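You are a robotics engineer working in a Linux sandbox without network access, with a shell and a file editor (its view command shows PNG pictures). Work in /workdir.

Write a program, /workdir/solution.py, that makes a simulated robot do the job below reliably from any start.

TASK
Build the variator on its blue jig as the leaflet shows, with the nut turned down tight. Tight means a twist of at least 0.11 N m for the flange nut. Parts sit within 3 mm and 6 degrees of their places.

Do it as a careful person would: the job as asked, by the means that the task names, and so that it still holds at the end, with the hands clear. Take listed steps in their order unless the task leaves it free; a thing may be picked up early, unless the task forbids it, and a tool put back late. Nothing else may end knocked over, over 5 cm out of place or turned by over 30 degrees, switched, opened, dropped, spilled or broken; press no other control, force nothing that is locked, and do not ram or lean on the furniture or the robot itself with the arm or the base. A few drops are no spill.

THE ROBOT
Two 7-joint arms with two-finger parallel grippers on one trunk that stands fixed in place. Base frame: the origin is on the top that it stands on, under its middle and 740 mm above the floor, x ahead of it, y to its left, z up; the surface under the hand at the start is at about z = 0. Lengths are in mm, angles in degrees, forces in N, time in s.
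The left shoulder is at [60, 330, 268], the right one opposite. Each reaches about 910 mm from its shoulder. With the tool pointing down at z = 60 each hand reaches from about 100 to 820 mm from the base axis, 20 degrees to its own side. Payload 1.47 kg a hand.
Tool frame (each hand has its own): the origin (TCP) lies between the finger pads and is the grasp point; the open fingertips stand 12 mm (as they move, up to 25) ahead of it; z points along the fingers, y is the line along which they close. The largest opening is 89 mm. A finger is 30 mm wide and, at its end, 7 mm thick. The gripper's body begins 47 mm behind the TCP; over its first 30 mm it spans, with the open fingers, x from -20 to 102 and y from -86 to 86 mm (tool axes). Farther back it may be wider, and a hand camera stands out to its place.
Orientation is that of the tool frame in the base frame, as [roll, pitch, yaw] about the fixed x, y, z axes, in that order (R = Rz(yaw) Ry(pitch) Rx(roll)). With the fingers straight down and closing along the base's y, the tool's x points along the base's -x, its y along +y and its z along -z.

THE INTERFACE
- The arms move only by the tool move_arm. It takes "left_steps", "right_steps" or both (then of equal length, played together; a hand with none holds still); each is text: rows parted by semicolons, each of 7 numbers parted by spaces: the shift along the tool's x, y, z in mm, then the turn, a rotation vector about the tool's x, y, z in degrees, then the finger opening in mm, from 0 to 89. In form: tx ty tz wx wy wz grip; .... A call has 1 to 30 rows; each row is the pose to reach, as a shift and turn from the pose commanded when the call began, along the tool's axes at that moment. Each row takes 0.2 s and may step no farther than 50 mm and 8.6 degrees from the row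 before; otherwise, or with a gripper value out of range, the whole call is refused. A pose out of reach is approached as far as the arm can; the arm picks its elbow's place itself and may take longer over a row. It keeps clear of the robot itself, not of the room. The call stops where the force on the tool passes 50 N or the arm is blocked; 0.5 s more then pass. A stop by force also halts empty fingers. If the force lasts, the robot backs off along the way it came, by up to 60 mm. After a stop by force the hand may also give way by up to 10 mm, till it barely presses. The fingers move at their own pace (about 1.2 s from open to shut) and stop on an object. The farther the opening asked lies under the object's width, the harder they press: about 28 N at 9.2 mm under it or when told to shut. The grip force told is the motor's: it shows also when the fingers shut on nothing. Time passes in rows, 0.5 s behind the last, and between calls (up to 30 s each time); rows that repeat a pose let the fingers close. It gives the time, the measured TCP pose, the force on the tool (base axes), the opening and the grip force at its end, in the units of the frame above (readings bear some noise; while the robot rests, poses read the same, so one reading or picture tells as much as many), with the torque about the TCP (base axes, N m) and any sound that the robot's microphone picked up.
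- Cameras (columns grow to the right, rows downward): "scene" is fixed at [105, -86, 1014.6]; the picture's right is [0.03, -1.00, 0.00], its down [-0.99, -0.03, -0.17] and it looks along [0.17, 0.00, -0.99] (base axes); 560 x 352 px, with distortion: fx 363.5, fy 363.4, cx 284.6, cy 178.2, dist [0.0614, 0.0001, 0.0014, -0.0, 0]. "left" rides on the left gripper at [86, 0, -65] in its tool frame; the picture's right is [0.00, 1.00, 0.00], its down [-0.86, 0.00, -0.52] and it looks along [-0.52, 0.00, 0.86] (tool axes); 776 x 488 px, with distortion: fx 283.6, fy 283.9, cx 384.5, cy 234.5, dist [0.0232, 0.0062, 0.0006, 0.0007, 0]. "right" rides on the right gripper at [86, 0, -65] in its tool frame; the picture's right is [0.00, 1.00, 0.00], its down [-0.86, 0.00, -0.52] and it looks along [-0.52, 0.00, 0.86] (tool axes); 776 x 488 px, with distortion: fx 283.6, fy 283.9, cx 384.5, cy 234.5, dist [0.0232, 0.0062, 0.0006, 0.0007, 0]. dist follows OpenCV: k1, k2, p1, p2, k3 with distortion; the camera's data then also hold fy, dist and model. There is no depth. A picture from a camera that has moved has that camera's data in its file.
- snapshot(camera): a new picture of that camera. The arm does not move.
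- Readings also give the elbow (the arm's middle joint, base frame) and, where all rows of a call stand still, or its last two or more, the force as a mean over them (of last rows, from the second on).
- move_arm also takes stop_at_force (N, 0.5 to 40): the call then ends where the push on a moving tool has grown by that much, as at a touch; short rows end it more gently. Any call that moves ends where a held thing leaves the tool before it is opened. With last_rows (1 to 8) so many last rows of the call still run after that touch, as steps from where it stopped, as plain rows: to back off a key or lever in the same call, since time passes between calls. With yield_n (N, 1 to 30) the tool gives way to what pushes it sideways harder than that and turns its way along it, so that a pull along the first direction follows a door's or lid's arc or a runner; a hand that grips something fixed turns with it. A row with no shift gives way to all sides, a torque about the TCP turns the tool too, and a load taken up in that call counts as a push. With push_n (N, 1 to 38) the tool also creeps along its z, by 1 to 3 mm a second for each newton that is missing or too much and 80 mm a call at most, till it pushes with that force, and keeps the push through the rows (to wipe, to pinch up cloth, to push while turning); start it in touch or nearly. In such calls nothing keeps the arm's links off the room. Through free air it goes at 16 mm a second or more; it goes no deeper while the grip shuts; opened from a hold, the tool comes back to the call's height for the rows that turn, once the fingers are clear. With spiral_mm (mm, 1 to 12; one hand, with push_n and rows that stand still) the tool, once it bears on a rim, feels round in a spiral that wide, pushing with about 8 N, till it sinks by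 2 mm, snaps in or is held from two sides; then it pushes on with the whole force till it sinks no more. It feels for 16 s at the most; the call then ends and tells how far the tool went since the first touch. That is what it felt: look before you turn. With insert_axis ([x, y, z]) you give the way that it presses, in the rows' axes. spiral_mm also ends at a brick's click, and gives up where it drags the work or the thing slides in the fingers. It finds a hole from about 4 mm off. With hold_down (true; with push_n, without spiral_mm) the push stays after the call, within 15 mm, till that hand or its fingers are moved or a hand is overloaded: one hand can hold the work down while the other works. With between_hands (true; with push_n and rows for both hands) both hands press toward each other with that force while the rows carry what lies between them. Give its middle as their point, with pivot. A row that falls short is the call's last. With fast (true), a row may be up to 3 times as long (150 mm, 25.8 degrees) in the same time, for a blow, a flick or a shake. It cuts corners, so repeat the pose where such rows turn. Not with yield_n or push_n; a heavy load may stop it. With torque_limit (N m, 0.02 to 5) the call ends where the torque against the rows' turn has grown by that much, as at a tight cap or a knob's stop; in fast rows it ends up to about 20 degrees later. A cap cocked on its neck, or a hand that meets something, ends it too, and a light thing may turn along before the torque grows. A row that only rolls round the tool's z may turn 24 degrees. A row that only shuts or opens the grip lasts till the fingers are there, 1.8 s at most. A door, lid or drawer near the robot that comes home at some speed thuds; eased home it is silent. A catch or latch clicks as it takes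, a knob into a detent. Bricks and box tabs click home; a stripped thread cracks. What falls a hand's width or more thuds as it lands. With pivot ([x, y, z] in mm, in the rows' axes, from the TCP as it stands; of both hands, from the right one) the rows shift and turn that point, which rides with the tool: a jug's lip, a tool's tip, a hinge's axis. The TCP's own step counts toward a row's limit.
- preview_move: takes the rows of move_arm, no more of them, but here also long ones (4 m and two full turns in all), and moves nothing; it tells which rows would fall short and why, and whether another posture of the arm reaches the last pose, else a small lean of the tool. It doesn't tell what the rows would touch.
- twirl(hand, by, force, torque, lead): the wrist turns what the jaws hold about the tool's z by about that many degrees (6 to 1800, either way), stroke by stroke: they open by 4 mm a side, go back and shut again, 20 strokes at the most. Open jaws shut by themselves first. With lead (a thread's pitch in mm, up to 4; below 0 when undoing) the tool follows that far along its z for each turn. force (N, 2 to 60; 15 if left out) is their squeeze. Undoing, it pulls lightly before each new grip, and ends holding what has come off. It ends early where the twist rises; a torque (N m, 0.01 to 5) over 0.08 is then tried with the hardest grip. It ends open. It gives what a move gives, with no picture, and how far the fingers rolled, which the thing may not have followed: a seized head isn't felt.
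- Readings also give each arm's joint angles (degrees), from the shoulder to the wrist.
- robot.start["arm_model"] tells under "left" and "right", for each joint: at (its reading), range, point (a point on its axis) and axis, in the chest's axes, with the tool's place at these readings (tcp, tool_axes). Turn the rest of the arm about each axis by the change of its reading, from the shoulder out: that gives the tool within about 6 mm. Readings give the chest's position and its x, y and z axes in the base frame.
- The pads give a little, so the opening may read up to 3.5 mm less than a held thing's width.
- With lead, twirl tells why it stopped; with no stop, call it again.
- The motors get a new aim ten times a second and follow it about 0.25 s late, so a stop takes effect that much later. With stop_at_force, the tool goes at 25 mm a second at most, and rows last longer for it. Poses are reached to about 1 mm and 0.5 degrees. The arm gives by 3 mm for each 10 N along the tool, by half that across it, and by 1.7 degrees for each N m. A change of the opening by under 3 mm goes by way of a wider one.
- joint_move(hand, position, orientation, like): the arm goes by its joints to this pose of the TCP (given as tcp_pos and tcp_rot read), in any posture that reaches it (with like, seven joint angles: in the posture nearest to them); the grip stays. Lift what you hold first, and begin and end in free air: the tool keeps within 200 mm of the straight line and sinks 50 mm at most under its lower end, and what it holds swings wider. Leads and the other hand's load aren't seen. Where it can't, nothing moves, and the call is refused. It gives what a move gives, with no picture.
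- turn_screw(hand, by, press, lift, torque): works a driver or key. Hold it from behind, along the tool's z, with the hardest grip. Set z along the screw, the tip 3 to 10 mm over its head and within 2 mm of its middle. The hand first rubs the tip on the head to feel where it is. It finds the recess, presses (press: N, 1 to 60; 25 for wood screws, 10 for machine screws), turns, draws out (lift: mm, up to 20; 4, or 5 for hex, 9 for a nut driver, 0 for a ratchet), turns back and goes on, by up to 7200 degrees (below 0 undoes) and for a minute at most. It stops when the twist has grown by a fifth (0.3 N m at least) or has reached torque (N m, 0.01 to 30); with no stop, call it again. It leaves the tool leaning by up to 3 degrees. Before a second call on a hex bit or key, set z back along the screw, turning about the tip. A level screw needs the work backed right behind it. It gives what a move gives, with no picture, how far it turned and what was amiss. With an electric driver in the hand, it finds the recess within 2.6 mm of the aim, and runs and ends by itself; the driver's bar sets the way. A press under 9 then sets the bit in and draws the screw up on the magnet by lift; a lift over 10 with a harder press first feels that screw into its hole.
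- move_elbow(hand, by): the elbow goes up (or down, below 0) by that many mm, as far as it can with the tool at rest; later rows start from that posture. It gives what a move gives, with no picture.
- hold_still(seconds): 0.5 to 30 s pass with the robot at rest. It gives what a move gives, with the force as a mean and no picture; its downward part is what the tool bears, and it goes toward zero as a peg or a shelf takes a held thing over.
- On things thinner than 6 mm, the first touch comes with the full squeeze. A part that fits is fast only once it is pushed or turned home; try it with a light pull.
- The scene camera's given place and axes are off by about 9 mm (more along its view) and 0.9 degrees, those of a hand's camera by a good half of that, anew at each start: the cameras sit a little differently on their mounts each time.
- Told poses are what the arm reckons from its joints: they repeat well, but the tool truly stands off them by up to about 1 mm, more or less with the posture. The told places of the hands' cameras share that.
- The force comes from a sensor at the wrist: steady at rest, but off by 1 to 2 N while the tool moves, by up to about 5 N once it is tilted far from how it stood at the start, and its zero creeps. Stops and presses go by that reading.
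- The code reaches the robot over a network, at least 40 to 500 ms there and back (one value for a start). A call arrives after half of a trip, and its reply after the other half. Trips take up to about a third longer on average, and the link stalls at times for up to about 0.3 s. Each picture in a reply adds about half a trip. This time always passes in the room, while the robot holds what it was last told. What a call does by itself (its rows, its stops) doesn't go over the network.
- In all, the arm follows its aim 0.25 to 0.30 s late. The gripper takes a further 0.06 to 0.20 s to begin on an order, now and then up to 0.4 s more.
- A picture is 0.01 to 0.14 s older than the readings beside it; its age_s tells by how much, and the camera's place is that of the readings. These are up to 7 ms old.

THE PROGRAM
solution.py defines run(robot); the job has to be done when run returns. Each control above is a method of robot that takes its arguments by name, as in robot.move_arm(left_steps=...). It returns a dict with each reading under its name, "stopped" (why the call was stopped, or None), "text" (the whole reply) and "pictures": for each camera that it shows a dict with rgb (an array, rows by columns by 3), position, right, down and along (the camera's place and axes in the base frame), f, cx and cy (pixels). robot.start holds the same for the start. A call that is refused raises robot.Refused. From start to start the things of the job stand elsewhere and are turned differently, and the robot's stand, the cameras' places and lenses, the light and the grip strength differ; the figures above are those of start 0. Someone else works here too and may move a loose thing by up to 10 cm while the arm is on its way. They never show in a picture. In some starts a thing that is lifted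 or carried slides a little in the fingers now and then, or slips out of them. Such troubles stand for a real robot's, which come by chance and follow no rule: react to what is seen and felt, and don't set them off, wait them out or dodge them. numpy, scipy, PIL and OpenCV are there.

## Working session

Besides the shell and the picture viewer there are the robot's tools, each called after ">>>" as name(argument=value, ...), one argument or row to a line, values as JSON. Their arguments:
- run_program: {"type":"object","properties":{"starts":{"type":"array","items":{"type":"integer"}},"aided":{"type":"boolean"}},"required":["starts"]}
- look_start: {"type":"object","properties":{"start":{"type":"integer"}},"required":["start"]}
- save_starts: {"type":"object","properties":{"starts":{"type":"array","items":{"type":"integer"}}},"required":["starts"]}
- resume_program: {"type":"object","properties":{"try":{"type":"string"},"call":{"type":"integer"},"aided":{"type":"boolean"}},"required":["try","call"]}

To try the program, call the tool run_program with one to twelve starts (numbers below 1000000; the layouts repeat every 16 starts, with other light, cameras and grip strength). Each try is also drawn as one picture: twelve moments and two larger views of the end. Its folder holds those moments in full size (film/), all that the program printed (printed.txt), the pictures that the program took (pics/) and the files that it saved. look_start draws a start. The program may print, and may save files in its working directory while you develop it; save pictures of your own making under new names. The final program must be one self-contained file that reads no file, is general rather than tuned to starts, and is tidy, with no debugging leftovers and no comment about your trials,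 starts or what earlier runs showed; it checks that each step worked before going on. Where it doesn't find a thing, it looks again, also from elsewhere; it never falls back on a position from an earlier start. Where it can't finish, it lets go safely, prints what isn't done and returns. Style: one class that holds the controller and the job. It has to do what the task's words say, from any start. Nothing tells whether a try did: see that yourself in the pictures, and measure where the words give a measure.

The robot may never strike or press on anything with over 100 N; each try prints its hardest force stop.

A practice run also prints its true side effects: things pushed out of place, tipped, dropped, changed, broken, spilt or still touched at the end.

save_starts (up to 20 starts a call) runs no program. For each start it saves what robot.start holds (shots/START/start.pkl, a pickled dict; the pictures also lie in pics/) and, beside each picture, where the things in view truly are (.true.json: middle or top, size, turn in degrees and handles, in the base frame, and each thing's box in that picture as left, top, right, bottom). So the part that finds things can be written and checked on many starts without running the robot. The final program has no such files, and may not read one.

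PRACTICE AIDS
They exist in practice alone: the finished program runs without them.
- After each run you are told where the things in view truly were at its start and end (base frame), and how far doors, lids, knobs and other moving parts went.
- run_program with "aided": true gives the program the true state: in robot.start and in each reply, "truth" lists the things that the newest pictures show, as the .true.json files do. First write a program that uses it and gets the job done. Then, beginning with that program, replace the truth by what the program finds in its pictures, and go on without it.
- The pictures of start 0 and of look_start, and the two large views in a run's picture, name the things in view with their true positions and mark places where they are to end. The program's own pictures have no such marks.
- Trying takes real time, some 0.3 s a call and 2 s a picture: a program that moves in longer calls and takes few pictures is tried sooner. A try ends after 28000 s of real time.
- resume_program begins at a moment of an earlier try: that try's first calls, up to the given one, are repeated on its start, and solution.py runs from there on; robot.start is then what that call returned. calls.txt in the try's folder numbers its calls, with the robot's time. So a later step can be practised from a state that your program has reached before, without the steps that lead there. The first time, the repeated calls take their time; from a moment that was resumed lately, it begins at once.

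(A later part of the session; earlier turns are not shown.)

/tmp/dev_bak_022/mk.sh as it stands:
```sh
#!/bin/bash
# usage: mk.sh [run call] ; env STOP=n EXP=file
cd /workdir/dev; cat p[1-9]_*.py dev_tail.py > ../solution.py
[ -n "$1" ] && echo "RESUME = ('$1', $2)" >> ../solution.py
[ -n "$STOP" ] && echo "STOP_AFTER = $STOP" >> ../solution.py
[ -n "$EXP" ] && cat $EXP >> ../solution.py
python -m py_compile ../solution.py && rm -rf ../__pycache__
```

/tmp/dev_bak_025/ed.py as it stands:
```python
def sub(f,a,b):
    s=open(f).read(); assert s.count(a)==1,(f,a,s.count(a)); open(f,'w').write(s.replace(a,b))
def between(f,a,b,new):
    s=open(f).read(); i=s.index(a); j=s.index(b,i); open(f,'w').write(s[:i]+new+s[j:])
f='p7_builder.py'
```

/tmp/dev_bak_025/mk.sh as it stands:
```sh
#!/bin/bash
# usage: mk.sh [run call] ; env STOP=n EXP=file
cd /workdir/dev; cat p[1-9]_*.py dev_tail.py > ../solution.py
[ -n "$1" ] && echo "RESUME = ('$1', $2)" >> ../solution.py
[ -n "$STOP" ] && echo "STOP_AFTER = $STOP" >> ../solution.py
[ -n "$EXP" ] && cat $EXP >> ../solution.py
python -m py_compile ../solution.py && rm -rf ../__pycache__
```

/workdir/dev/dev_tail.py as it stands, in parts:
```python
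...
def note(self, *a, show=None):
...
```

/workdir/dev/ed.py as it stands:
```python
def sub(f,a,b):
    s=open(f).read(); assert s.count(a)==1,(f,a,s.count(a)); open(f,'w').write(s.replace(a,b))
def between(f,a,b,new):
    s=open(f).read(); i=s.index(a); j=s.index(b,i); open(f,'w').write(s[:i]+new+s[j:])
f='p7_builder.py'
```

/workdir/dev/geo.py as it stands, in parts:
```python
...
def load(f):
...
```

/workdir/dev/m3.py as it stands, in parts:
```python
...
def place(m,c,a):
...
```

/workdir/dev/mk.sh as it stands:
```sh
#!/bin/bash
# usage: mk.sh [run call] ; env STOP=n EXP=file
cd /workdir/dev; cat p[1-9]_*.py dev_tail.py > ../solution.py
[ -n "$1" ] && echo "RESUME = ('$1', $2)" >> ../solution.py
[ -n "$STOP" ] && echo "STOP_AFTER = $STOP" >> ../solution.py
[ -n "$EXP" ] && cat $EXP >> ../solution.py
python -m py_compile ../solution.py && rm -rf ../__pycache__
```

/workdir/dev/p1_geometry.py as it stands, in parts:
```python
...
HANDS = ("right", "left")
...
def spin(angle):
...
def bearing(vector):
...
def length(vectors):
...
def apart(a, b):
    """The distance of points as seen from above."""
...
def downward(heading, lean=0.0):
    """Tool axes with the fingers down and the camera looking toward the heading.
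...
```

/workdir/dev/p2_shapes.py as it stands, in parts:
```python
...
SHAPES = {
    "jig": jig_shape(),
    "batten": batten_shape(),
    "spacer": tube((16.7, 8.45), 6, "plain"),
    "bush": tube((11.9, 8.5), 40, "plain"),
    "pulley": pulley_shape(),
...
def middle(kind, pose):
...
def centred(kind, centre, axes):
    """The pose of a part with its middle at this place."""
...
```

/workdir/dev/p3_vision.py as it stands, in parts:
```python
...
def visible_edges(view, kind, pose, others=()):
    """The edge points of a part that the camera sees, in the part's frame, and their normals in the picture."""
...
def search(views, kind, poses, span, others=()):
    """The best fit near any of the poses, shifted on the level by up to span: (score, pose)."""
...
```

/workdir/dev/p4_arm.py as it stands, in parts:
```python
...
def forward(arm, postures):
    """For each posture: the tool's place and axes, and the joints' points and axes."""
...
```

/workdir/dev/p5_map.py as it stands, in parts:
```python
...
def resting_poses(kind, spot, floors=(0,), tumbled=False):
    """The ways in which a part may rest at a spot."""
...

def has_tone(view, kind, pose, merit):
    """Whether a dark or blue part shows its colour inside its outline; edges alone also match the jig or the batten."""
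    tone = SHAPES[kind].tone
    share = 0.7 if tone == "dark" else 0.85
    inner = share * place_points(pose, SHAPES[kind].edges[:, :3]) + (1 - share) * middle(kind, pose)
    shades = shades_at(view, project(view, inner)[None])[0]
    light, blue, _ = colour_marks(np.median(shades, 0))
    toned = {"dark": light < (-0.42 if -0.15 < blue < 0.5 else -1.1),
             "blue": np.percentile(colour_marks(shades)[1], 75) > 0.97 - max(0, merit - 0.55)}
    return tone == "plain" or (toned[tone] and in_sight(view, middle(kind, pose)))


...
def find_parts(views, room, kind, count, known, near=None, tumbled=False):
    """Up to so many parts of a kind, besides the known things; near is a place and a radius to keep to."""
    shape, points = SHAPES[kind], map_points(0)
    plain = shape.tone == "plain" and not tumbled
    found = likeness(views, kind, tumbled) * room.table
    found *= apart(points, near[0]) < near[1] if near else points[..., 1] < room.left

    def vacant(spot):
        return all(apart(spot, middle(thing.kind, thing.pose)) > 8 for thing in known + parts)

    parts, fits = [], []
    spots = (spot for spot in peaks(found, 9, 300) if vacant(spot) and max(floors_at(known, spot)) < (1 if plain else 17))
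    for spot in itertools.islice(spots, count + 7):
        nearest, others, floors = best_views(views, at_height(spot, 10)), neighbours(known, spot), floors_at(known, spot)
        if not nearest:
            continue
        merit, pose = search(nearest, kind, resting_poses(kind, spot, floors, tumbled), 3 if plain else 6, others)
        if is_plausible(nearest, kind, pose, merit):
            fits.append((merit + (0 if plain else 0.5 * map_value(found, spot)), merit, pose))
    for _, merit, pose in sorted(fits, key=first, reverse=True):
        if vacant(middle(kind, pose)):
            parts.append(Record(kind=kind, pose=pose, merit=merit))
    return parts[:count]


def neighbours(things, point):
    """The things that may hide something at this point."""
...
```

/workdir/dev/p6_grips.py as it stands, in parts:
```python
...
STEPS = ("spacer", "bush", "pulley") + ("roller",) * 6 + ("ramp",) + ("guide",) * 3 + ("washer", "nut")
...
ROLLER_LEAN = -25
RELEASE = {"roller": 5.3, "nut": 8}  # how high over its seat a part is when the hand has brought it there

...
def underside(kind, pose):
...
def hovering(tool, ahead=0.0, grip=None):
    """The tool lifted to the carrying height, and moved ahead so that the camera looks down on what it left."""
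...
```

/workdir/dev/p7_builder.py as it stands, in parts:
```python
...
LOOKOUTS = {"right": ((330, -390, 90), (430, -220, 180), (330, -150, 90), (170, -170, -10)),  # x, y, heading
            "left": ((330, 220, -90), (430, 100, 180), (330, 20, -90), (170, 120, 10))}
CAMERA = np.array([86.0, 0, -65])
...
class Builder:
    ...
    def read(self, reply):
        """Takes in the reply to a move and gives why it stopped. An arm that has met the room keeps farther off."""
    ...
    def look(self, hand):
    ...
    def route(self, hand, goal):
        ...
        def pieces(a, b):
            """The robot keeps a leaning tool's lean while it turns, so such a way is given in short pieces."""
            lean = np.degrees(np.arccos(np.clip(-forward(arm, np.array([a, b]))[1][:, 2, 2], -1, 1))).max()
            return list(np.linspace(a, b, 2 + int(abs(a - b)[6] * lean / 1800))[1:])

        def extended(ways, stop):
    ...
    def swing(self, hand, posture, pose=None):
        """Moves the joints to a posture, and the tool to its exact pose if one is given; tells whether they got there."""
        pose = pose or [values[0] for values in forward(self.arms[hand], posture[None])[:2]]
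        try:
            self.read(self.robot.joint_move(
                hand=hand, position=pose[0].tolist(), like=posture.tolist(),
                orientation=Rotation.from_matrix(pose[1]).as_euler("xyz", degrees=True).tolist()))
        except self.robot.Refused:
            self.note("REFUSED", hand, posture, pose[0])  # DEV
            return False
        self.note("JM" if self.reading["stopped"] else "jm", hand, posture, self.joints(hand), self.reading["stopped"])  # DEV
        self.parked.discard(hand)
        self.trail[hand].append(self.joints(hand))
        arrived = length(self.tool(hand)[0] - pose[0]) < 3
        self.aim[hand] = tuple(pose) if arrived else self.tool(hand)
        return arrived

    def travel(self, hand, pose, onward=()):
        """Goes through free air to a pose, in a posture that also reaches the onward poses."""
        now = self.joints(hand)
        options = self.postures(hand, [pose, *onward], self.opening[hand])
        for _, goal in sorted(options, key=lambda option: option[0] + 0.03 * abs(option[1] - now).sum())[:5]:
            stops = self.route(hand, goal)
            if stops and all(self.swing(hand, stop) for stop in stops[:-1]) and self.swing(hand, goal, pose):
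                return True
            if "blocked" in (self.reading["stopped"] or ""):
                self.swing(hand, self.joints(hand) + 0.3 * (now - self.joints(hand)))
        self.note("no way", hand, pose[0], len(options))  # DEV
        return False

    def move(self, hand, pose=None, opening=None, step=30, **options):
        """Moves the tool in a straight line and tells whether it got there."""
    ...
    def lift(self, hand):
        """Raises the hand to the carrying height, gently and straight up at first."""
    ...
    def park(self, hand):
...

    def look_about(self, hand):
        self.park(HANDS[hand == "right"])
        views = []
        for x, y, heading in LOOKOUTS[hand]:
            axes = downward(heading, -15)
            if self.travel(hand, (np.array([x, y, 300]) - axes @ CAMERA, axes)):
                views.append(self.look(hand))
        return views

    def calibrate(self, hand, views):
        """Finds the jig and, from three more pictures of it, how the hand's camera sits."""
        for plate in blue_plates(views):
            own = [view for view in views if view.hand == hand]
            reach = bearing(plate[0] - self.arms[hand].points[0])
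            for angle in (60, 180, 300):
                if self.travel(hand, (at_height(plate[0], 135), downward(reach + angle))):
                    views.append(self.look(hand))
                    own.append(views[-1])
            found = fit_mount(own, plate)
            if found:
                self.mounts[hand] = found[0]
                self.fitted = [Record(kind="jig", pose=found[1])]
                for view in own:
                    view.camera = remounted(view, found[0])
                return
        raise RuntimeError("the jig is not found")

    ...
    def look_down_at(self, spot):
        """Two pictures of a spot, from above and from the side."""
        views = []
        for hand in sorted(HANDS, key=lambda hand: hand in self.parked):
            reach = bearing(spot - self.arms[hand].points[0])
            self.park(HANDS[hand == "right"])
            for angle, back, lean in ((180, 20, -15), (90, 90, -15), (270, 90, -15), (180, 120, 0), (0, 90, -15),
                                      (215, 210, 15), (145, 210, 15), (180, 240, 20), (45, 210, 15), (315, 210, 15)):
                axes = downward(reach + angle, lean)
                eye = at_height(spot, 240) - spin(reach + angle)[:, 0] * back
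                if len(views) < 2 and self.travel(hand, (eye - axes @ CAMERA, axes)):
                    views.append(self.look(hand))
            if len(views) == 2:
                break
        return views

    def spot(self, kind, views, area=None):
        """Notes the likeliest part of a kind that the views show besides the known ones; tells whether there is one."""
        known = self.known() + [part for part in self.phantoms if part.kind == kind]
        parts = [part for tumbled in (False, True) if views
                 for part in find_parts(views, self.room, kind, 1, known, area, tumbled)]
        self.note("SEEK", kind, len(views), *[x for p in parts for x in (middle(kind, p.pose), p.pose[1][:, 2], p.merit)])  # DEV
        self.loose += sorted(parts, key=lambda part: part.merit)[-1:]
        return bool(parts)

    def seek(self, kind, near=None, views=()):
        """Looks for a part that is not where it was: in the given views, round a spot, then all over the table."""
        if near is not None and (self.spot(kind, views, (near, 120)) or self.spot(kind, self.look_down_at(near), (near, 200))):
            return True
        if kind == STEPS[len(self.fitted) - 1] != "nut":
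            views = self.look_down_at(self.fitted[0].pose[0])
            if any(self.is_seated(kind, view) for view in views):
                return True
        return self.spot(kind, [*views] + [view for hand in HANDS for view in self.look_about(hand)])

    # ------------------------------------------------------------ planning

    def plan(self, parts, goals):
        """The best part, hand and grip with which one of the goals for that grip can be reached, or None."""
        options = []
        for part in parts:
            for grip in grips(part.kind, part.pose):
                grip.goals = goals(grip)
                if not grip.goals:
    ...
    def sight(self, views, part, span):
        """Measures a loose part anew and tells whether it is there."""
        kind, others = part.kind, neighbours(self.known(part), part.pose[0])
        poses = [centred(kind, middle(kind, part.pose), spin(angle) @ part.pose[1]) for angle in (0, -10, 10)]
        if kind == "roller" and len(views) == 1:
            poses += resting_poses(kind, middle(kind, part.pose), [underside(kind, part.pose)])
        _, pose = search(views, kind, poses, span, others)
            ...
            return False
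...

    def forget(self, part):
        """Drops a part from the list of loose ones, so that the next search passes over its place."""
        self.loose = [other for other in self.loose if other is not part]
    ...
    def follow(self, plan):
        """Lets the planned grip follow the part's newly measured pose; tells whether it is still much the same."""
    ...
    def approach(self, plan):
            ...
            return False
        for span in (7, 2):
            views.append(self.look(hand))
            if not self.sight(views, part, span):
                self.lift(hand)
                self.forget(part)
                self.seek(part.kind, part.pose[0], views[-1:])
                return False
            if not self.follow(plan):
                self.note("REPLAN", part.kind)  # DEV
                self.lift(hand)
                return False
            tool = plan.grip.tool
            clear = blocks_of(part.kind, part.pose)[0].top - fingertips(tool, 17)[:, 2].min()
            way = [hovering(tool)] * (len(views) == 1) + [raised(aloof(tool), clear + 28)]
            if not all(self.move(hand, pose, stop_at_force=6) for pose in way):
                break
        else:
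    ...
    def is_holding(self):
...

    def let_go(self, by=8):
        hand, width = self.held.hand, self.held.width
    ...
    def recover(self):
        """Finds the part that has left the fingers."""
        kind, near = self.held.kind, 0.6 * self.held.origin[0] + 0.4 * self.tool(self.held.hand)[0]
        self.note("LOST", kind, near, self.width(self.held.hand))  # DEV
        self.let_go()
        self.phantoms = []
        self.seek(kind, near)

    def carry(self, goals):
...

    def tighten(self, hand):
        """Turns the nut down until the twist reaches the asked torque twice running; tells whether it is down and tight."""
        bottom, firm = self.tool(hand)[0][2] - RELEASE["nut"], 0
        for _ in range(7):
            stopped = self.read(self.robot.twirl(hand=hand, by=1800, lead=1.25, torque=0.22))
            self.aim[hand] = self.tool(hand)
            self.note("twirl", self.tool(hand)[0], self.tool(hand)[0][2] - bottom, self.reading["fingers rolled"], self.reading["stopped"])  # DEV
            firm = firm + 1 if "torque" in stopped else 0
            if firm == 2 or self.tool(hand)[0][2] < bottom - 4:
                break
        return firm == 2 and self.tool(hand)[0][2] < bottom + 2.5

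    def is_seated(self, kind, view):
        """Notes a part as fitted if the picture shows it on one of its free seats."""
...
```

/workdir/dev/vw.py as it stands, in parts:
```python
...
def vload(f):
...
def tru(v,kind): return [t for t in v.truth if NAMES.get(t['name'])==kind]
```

View /workdir/dev/a.png

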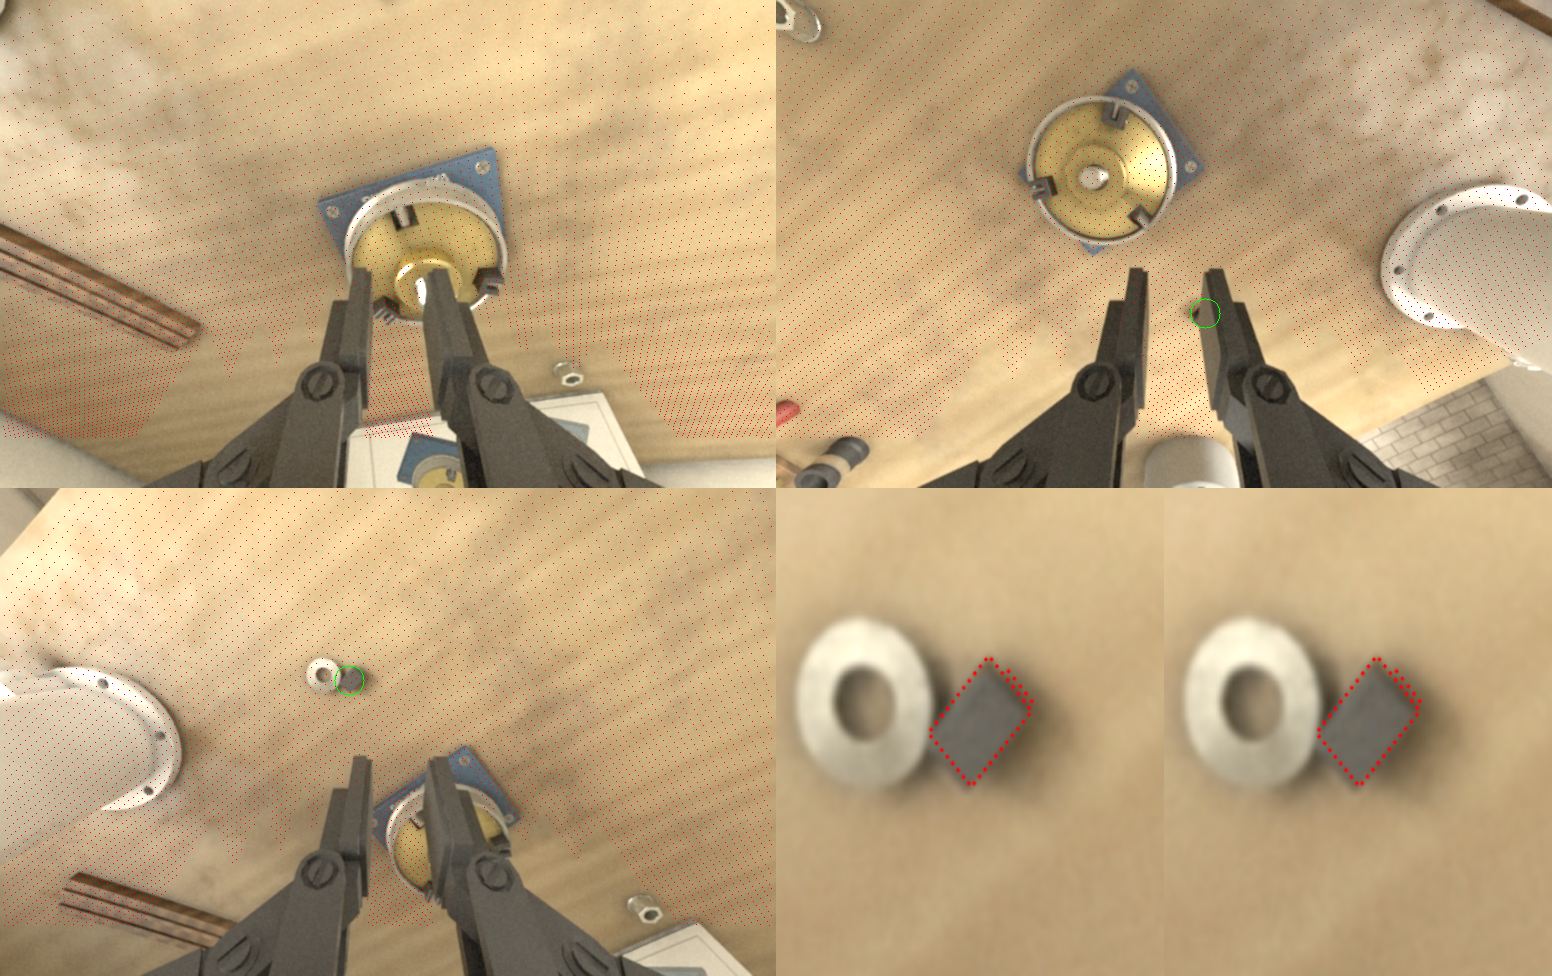

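```bash
cd /workdir/dev; python - <<'E'
from ed import *
sub(f,'''            """The robot keeps a leaning tool's lean while it turns, so such a way is given in short pieces."""
            lean = np.degrees(np.arccos(np.clip(-forward(arm, np.array([a, b]))[1][:, 2, 2], -1, 1))).max()
            return list(np.linspace(a, b, 2 + int(abs(a - b)[6] * lean / 1800))[1:])
''','''            """Short pieces keep a leaning tool on its way, and a load so slow that it is not thrown if it slips."""
            tcp, axes, _, _ = forward(arm, np.linspace(a, b, 5))
            lean = np.degrees(np.arccos(np.clip(-axes[:, 2, 2], -1, 1))).max()
            carried = length(np.diff(tcp, axis=0)).sum() * (self.held is not None and self.held.hand == hand)
            return list(np.linspace(a, b, 2 + int(max(abs(a - b)[6] * lean / 1800, carried / 60)))[1:])
''')
sub(f,'''        pose = pose or [values[0] for values in forward(self.arms[hand], posture[None])[:2]]
''','''        if self.held and not self.is_holding():
            return False
        pose = pose or [values[0] for values in forward(self.arms[hand], posture[None])[:2]]
''')
sub(f,'''            if "blocked" in (self.reading["stopped"] or ""):''','''            if self.held and not self.is_holding():
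                return False
            if "blocked" in (self.reading["stopped"] or ""):''')
sub(f,'''        if self.held and not self.is_holding():
            return False
        pose = pose or''','''        if self.has_lost():
            return False
        pose = pose or''')
sub(f,'''            if self.held and not self.is_holding():
                return False
            if "blocked"''','''            if self.has_lost():
                return False
            if "blocked"''')
sub(f,'''    def let_go(self''','''    def has_lost(self):
        return self.held is not None and not self.is_holding()

    def let_go(self''')
sub(f,'''        kind, near = self.held.kind, 0.6 * self.held.origin[0] + 0.4 * self.tool(self.held.hand)[0]
''','''        kind, near = self.held.kind, self.tool(self.held.hand)[0]
''')
sub(f,'''        self.phantoms = []
        self.seek(kind, near)
''','''        self.phantoms = []
        self.seek(kind, near, maybe_seated=True)
''')
between(f,'    def look_about(','    def calibrate(','''    def take_over(self, hand):
        """Parks the other hand and opens this one's fingers, so that its camera has a free view."""
        self.park(HANDS[hand == "right"])
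        if self.opening[hand] < 70:
            self.move(hand, opening=70)

    def look_about(self, hand):
        self.take_over(hand)
        views = []
        for x, y, heading in LOOKOUTS[hand]:
            axes = downward(heading, -15)
            if self.travel(hand, (np.array([x, y, 300]) - axes @ CAMERA, axes)):
                views.append(self.look(hand))
        return views

''')
sub(f,'''            reach = bearing(spot - self.arms[hand].points[0])
            self.park(HANDS[hand == "right"])
''','''            reach = bearing(spot - self.arms[hand].points[0])
            self.take_over(hand)
''')
sub(f,'''        known = self.known() + [part for part in self.phantoms if part.kind == kind]
''','''        missed = [part for part in self.phantoms if part.kind == kind]
        known = self.known() + [a for a, b in itertools.combinations(missed, 2) if apart(a.pose[0], b.pose[0]) < 15]
''')
between(f,'    def seek(','    # ------------------------------------------------------------ planning','''    def seek(self, kind, near=None, views=(), maybe_seated=False):
        """Looks for a part that is not where it was: in the given views, round a spot, on its seat, all over the table."""
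        if near is not None and (self.spot(kind, views, (near, 120)) or self.spot(kind, self.look_down_at(near), (near, 200))):
            return True
        if maybe_seated and kind == STEPS[len(self.fitted) - 1] and kind not in ("guide", "nut"):
            if any(self.is_seated(kind, view) for view in self.look_down_at(self.fitted[0].pose[0])):
                return True
        return self.spot(kind, [*views] + [view for hand in HANDS for view in self.look_about(hand)])

''')
sub(f,'''        """Drops a part from the list of loose ones, so that the next search passes over its place."""''',
'''        """Drops a part from the list of loose ones. Searches pass over a place where that has happened twice."""''')
between(f,'        for span in (7, 2):','            tool = plan.grip.tool\n','''        for span in (7, 2):
            view, tool = self.look(hand), plan.grip.tool
            if is_shown(view, part.kind, part.pose, neighbours(self.known(part), part.pose[0])):
                views.append(view)
                if not self.sight(views, part, span):
                    self.lift(hand)
                    self.forget(part)
                    self.seek(part.kind, part.pose[0], [view])
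                    return False
            if not views:
                break
            if not self.follow(plan):
                self.note("REPLAN", part.kind)  # DEV
                self.lift(hand)
                return False
''')
sub(f,'[hovering(tool)] * (len(views) == 1)','[hovering(tool)] * (span == 7)')
sub(f,'''        if kind == "roller" and len(views) == 1:''','''        if kind in ("roller", "guide") and len(views) == 1:''')
between(f,'    def tighten(','    def is_seated(','''    def tighten(self, hand):
        """Turns the nut down until the twist reaches the asked torque twice running; tells whether it is down and tight."""
        turned, firm = 0, 0
        while firm < 2 and turned < 3 * NUT_TURN:
            stopped = self.read(self.robot.twirl(hand=hand, by=1800, lead=1.25, torque=0.22))
            self.aim[hand] = self.tool(hand)
            self.note("twirl", self.tool(hand)[0], self.reading["fingers rolled"], self.reading["stopped"])  # DEV
            turned += max(100, abs(self.reading["fingers rolled"]))
            firm = firm + 1 if "torque" in stopped else 0
        return firm == 2 and turned > 0.8 * NUT_TURN

''')
sub('p6_grips.py','''RELEASE = {''','''NUT_TURN = 2200  # by about this much the nut turns on its way down the thread
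RELEASE = {''')
g='p5_map.py'
sub(g,'count + 7)','count + 11)')
sub(g,'def has_tone(','''def is_shown(view, kind, pose, others):
    """Whether a fair share of a part at this pose would be seen past the other things."""
    return len(visible_edges(view, kind, pose, others)[0]) > max(12, 0.45 * len(visible_edges(view, kind, pose)[0]))


def has_tone(''')
E
grep -n "fingers rolled" /workdir/runs/026_start36/*.txt | head -2
cat > t45.py <<'E'
from vw import *
import re
out=[];S=[]
for run in sorted(glob.glob('/workdir/runs/02[56]_*')):
    L=[l for l in open(run+'/log.txt')]
    for i,l in enumerate(L):
        if ' sight ' in l:
            kind=l.split()[3]; n=int(l.split()[0]); c=np.array(re.findall(r'\[([^\]]*)\]',l)[0].split(),float)
            d=pickle.load(open(run+'/v_%04d.pk'%n,'rb'))
            part=min([p for p in d['loose'] if p.kind==kind],key=lambda p:apart(middle(kind,p.pose),c))
            v=vload(run+'/v_%04d.pk'%n); others=neighbours([x for x in d['fitted']+d['loose'] if x is not part],c)
            a,b=len(visible_edges(v,kind,part.pose,others)[0]),len(visible_edges(v,kind,part.pose)[0]); S.append((a/max(b,1),a,kind,run[-6:],n))
            if kind=='guide' and ' jm ' in L[i-1]:
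                ts=[t for t in tru(v,kind) if apart(t['centre'],c)<8]
                if ts:
                    r=[search([v],kind,[centred(kind,c,spin(ts[0]['yaw']+a))],3,others)[0] for a in (0,90,180,270)]; out.append([r[0],max(r[1:]),r[0]-max(r[1:])])
print(np.percentile(out,[0,5,50,95,100],axis=0).T,len(out)); print(sorted(S)[:5],sorted(S,key=lambda s:s[1])[:5])
E
python t45.py
```

```text
[[ 0.48  0.51  0.6   0.72  0.73]
 [ 0.34  0.39  0.47  0.6   0.63]
 [-0.01  0.01  0.14  0.22  0.24]] 38
[(0.16793893129770993, 22, 'roller', 'tart44', 46), (0.7925531914893617, 149, 'spacer', 'tart37', 62), (0.9408284023668639, 159, 'spacer', 'tart37', 59), (1.0, 52, 'roller', 'start6', 44), (1.0, 52, 'roller', 'start6', 148)] [(0.16793893129770993, 22, 'roller', 'tart44', 46), (1.0, 52, 'roller', 'tart33', 47), (1.0, 52, 'roller', 'tart34', 46), (1.0, 52, 'roller', 'tart34', 195), (1.0, 52, 'roller', 'tart36', 47)]
```

```bash
cd /workdir/dev; python - <<'E'
from ed import *
between(f,'        if kind in ("roller", "guide") and len(views) == 1:','        turns = SHAPES[kind].period > 0 or abs(pose','''        merit, pose = search(views, kind, poses, span, others)
        if kind in ("roller", "guide"):
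            stances = resting_poses(kind, middle(kind, pose), [underside(kind, pose)], tumbled=True)
            rival = search(views, kind, stances, 4, others)
            pose = rival[1] if rival[0] > merit + 0.06 else pose
''')
E
grep -n "def sight" -A24 p7_builder.py; sed -n 1,60p dry.py
```

```text
401:    def sight(self, views, part, span):
402-        """Measures a loose part anew and tells whether it is there."""
403-        kind, others = part.kind, neighbours(self.known(part), part.pose[0])
404-        poses = [centred(kind, middle(kind, part.pose), spin(angle) @ part.pose[1]) for angle in (0, -10, 10)]
405-        merit, pose = search(views, kind, poses, span, others)
406-        if kind in ("roller", "guide"):
407-            stances = resting_poses(kind, middle(kind, pose), [underside(kind, pose)], tumbled=True)
408-            rival = search(views, kind, stances, 4, others)
409-            pose = rival[1] if rival[0] > merit + 0.06 else pose
410-        turns = SHAPES[kind].period > 0 or abs(pose[1][2, 2]) < 0.9
411-        level = underside(kind, pose) < 2 or side_gap(pose[0], blocks_of("jig", self.fitted[0].pose)[0]) < 0
412-        rise = 0 if len(views) == 1 else 0.2 if level else 1.5
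413-        pose = refine(views, kind, pose, [1, 1, rise, 0, 0, 3 * turns], others)
414-        merit = score(views[-1:], kind, pose, others=others)[0]
415-        self.note("sight", kind, middle(kind, pose), bearing(pose[1][:, 0]), merit, show=(views[-1], [(kind, pose)], others))  # DEV
416-        if not is_plausible(views[-1:], kind, pose, merit + 0.1 * (len(views) > 1)):
417-            return False
418-        part.pose = pose
419-        return True
420-
421-    def forget(self, part):
422-        """Drops a part from the list of loose ones. Searches pass over a place where that has happened twice."""
423-        self.loose = [other for other in self.loose if other is not part]
424-        self.phantoms.append(part)
425-
# kinematic dry run of the whole job
from vw import *
class Dry(Builder):
    def note(s,*a,**k):
        if a[0] in ('no way','OUT OF REACH') or (a[0]=='PLAN' and (a[2]=='table_goals' or a[4]>35)): s.out.append(' '.join(str(np.round(x).astype(int)) if not isinstance(x,str) else x for x in a))
    def checkpoint(s): pass
    def setq(s,hand,q):
        tcp,ax,_,_=forward(s.arms[hand],q[None]); s.reading=dict(s.reading); s.reading[hand+'_joint angles']=q
        s.reading[hand+'_tcp_pos']=tcp[0]; s.reading[hand+'_tcp_rot']=Rotation.from_matrix(ax[0]).as_euler('xyz',degrees=True); s.calls+=1
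    def swing(s,hand,posture,pose=None):
        s.setq(hand,posture); s.trail[hand].append(posture); s.parked.discard(hand); s.aim[hand]=s.tool(hand); return True
    def move(s,hand,pose=None,opening=None,**k):
        if opening is not None: s.opening[hand]=opening; s.reading[hand+'_grip_width']=max(opening,0)
        if pose:
            q,ok=solve(s.arms[hand],pose,s.joints(hand)[None]); s.setq(hand,q[0]); s.aim[hand]=pose
            g=s.arm_gap(hand,q,max(20,s.opening[hand]),-100,s.joints(HANDS[hand=='right']))[0]
            if not ok[0] or g<-3: s.out.append('move %s %s ok %d gap %.0f'%(hand,pose[0].round(),ok[0],g))
        return True
    def look(s,hand): return Record(hand=hand)
    def sight(s,*a): return True
    def is_holding(s): return True
    def tighten(s,hand): return True
    def line_up(s,goal): s.goal=goal; return [goal.tool]
    def seek(s,*a): raise RuntimeError('seek')
    def is_seated(s,kind,view):
        s.fitted.append(Record(kind=kind,pose=compose(s.goal.base.pose,s.goal.place))); return True
    def survey(s):
        r,jig,L=s.census; r.jamb=jig.pose[0][0]-130
        if not s.park('left'): s.park('right')
        for hand in HANDS:
            n=len(s.look_about(hand)); reach=bearing(jig.pose[0]-s.arms[hand].points[0])
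            m=sum(s.travel(hand,(at_height(jig.pose[0],135),downward(reach+a))) for a in (60,180,300))
            if n+m<7: s.out.append('%s views %d+%d'%(hand,n,m))
        s.room,s.fitted,s.loose=r,[jig],L
for n in map(int,sys.argv[1:]):
    b=Dry(Record(start=pickle.load(open(f'/workdir/shots/{n}/start.pkl','rb')),Refused=KeyError)); b.out=[]; b.calls=0; b.census=pickle.load(open('census%d.pk'%n,'rb')); t=time.time()
    print(n,end=' '); b.build(); print('   calls',b.calls,'%.0fs'%(time.time()-t),*b.out,sep='\n      ' if b.out else ' ',flush=True)
```

```bash
cd /workdir/dev; sed -i 's/    def sight(s,\*a): return True/    def sight(s,*a): return True\n    def take_over(s,hand): s.park(HANDS[hand=="right"]); s.move(hand,opening=max(70,s.opening[hand]))/' dry.py; sed -i 's/^class Dry/import lib; lib.is_shown=lambda *a:True\nclass Dry/' dry.py; ./mk.sh; OMP_NUM_THREADS=1 timeout 200 python dry.py 1 12 2>&1 | tail -20
```

```text
1 The variator is built and its nut is tight.
   calls
      409
      25s
      PLAN roller table_goals left 8 [288 -94  47] 63 -25
      PLAN spacer table_goals right 24 [ 192 -294   29] -165 20
      PLAN roller table_goals right 46 [ 474 -429   27] 165 0
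      PLAN guide table_goals right 11 [ 163 -171   33] -112 10
      OUT OF REACH nut
      PLAN nut table_goals right 117 [ 138 -406   26] -43 -70
12 The variator is built and its nut is tight.
   calls
      309
      17s
      PLAN roller table_goals left 28 [319 -19  35] 53 0
      PLAN guide table_goals right 20 [ 189 -336   32] -154 30
```

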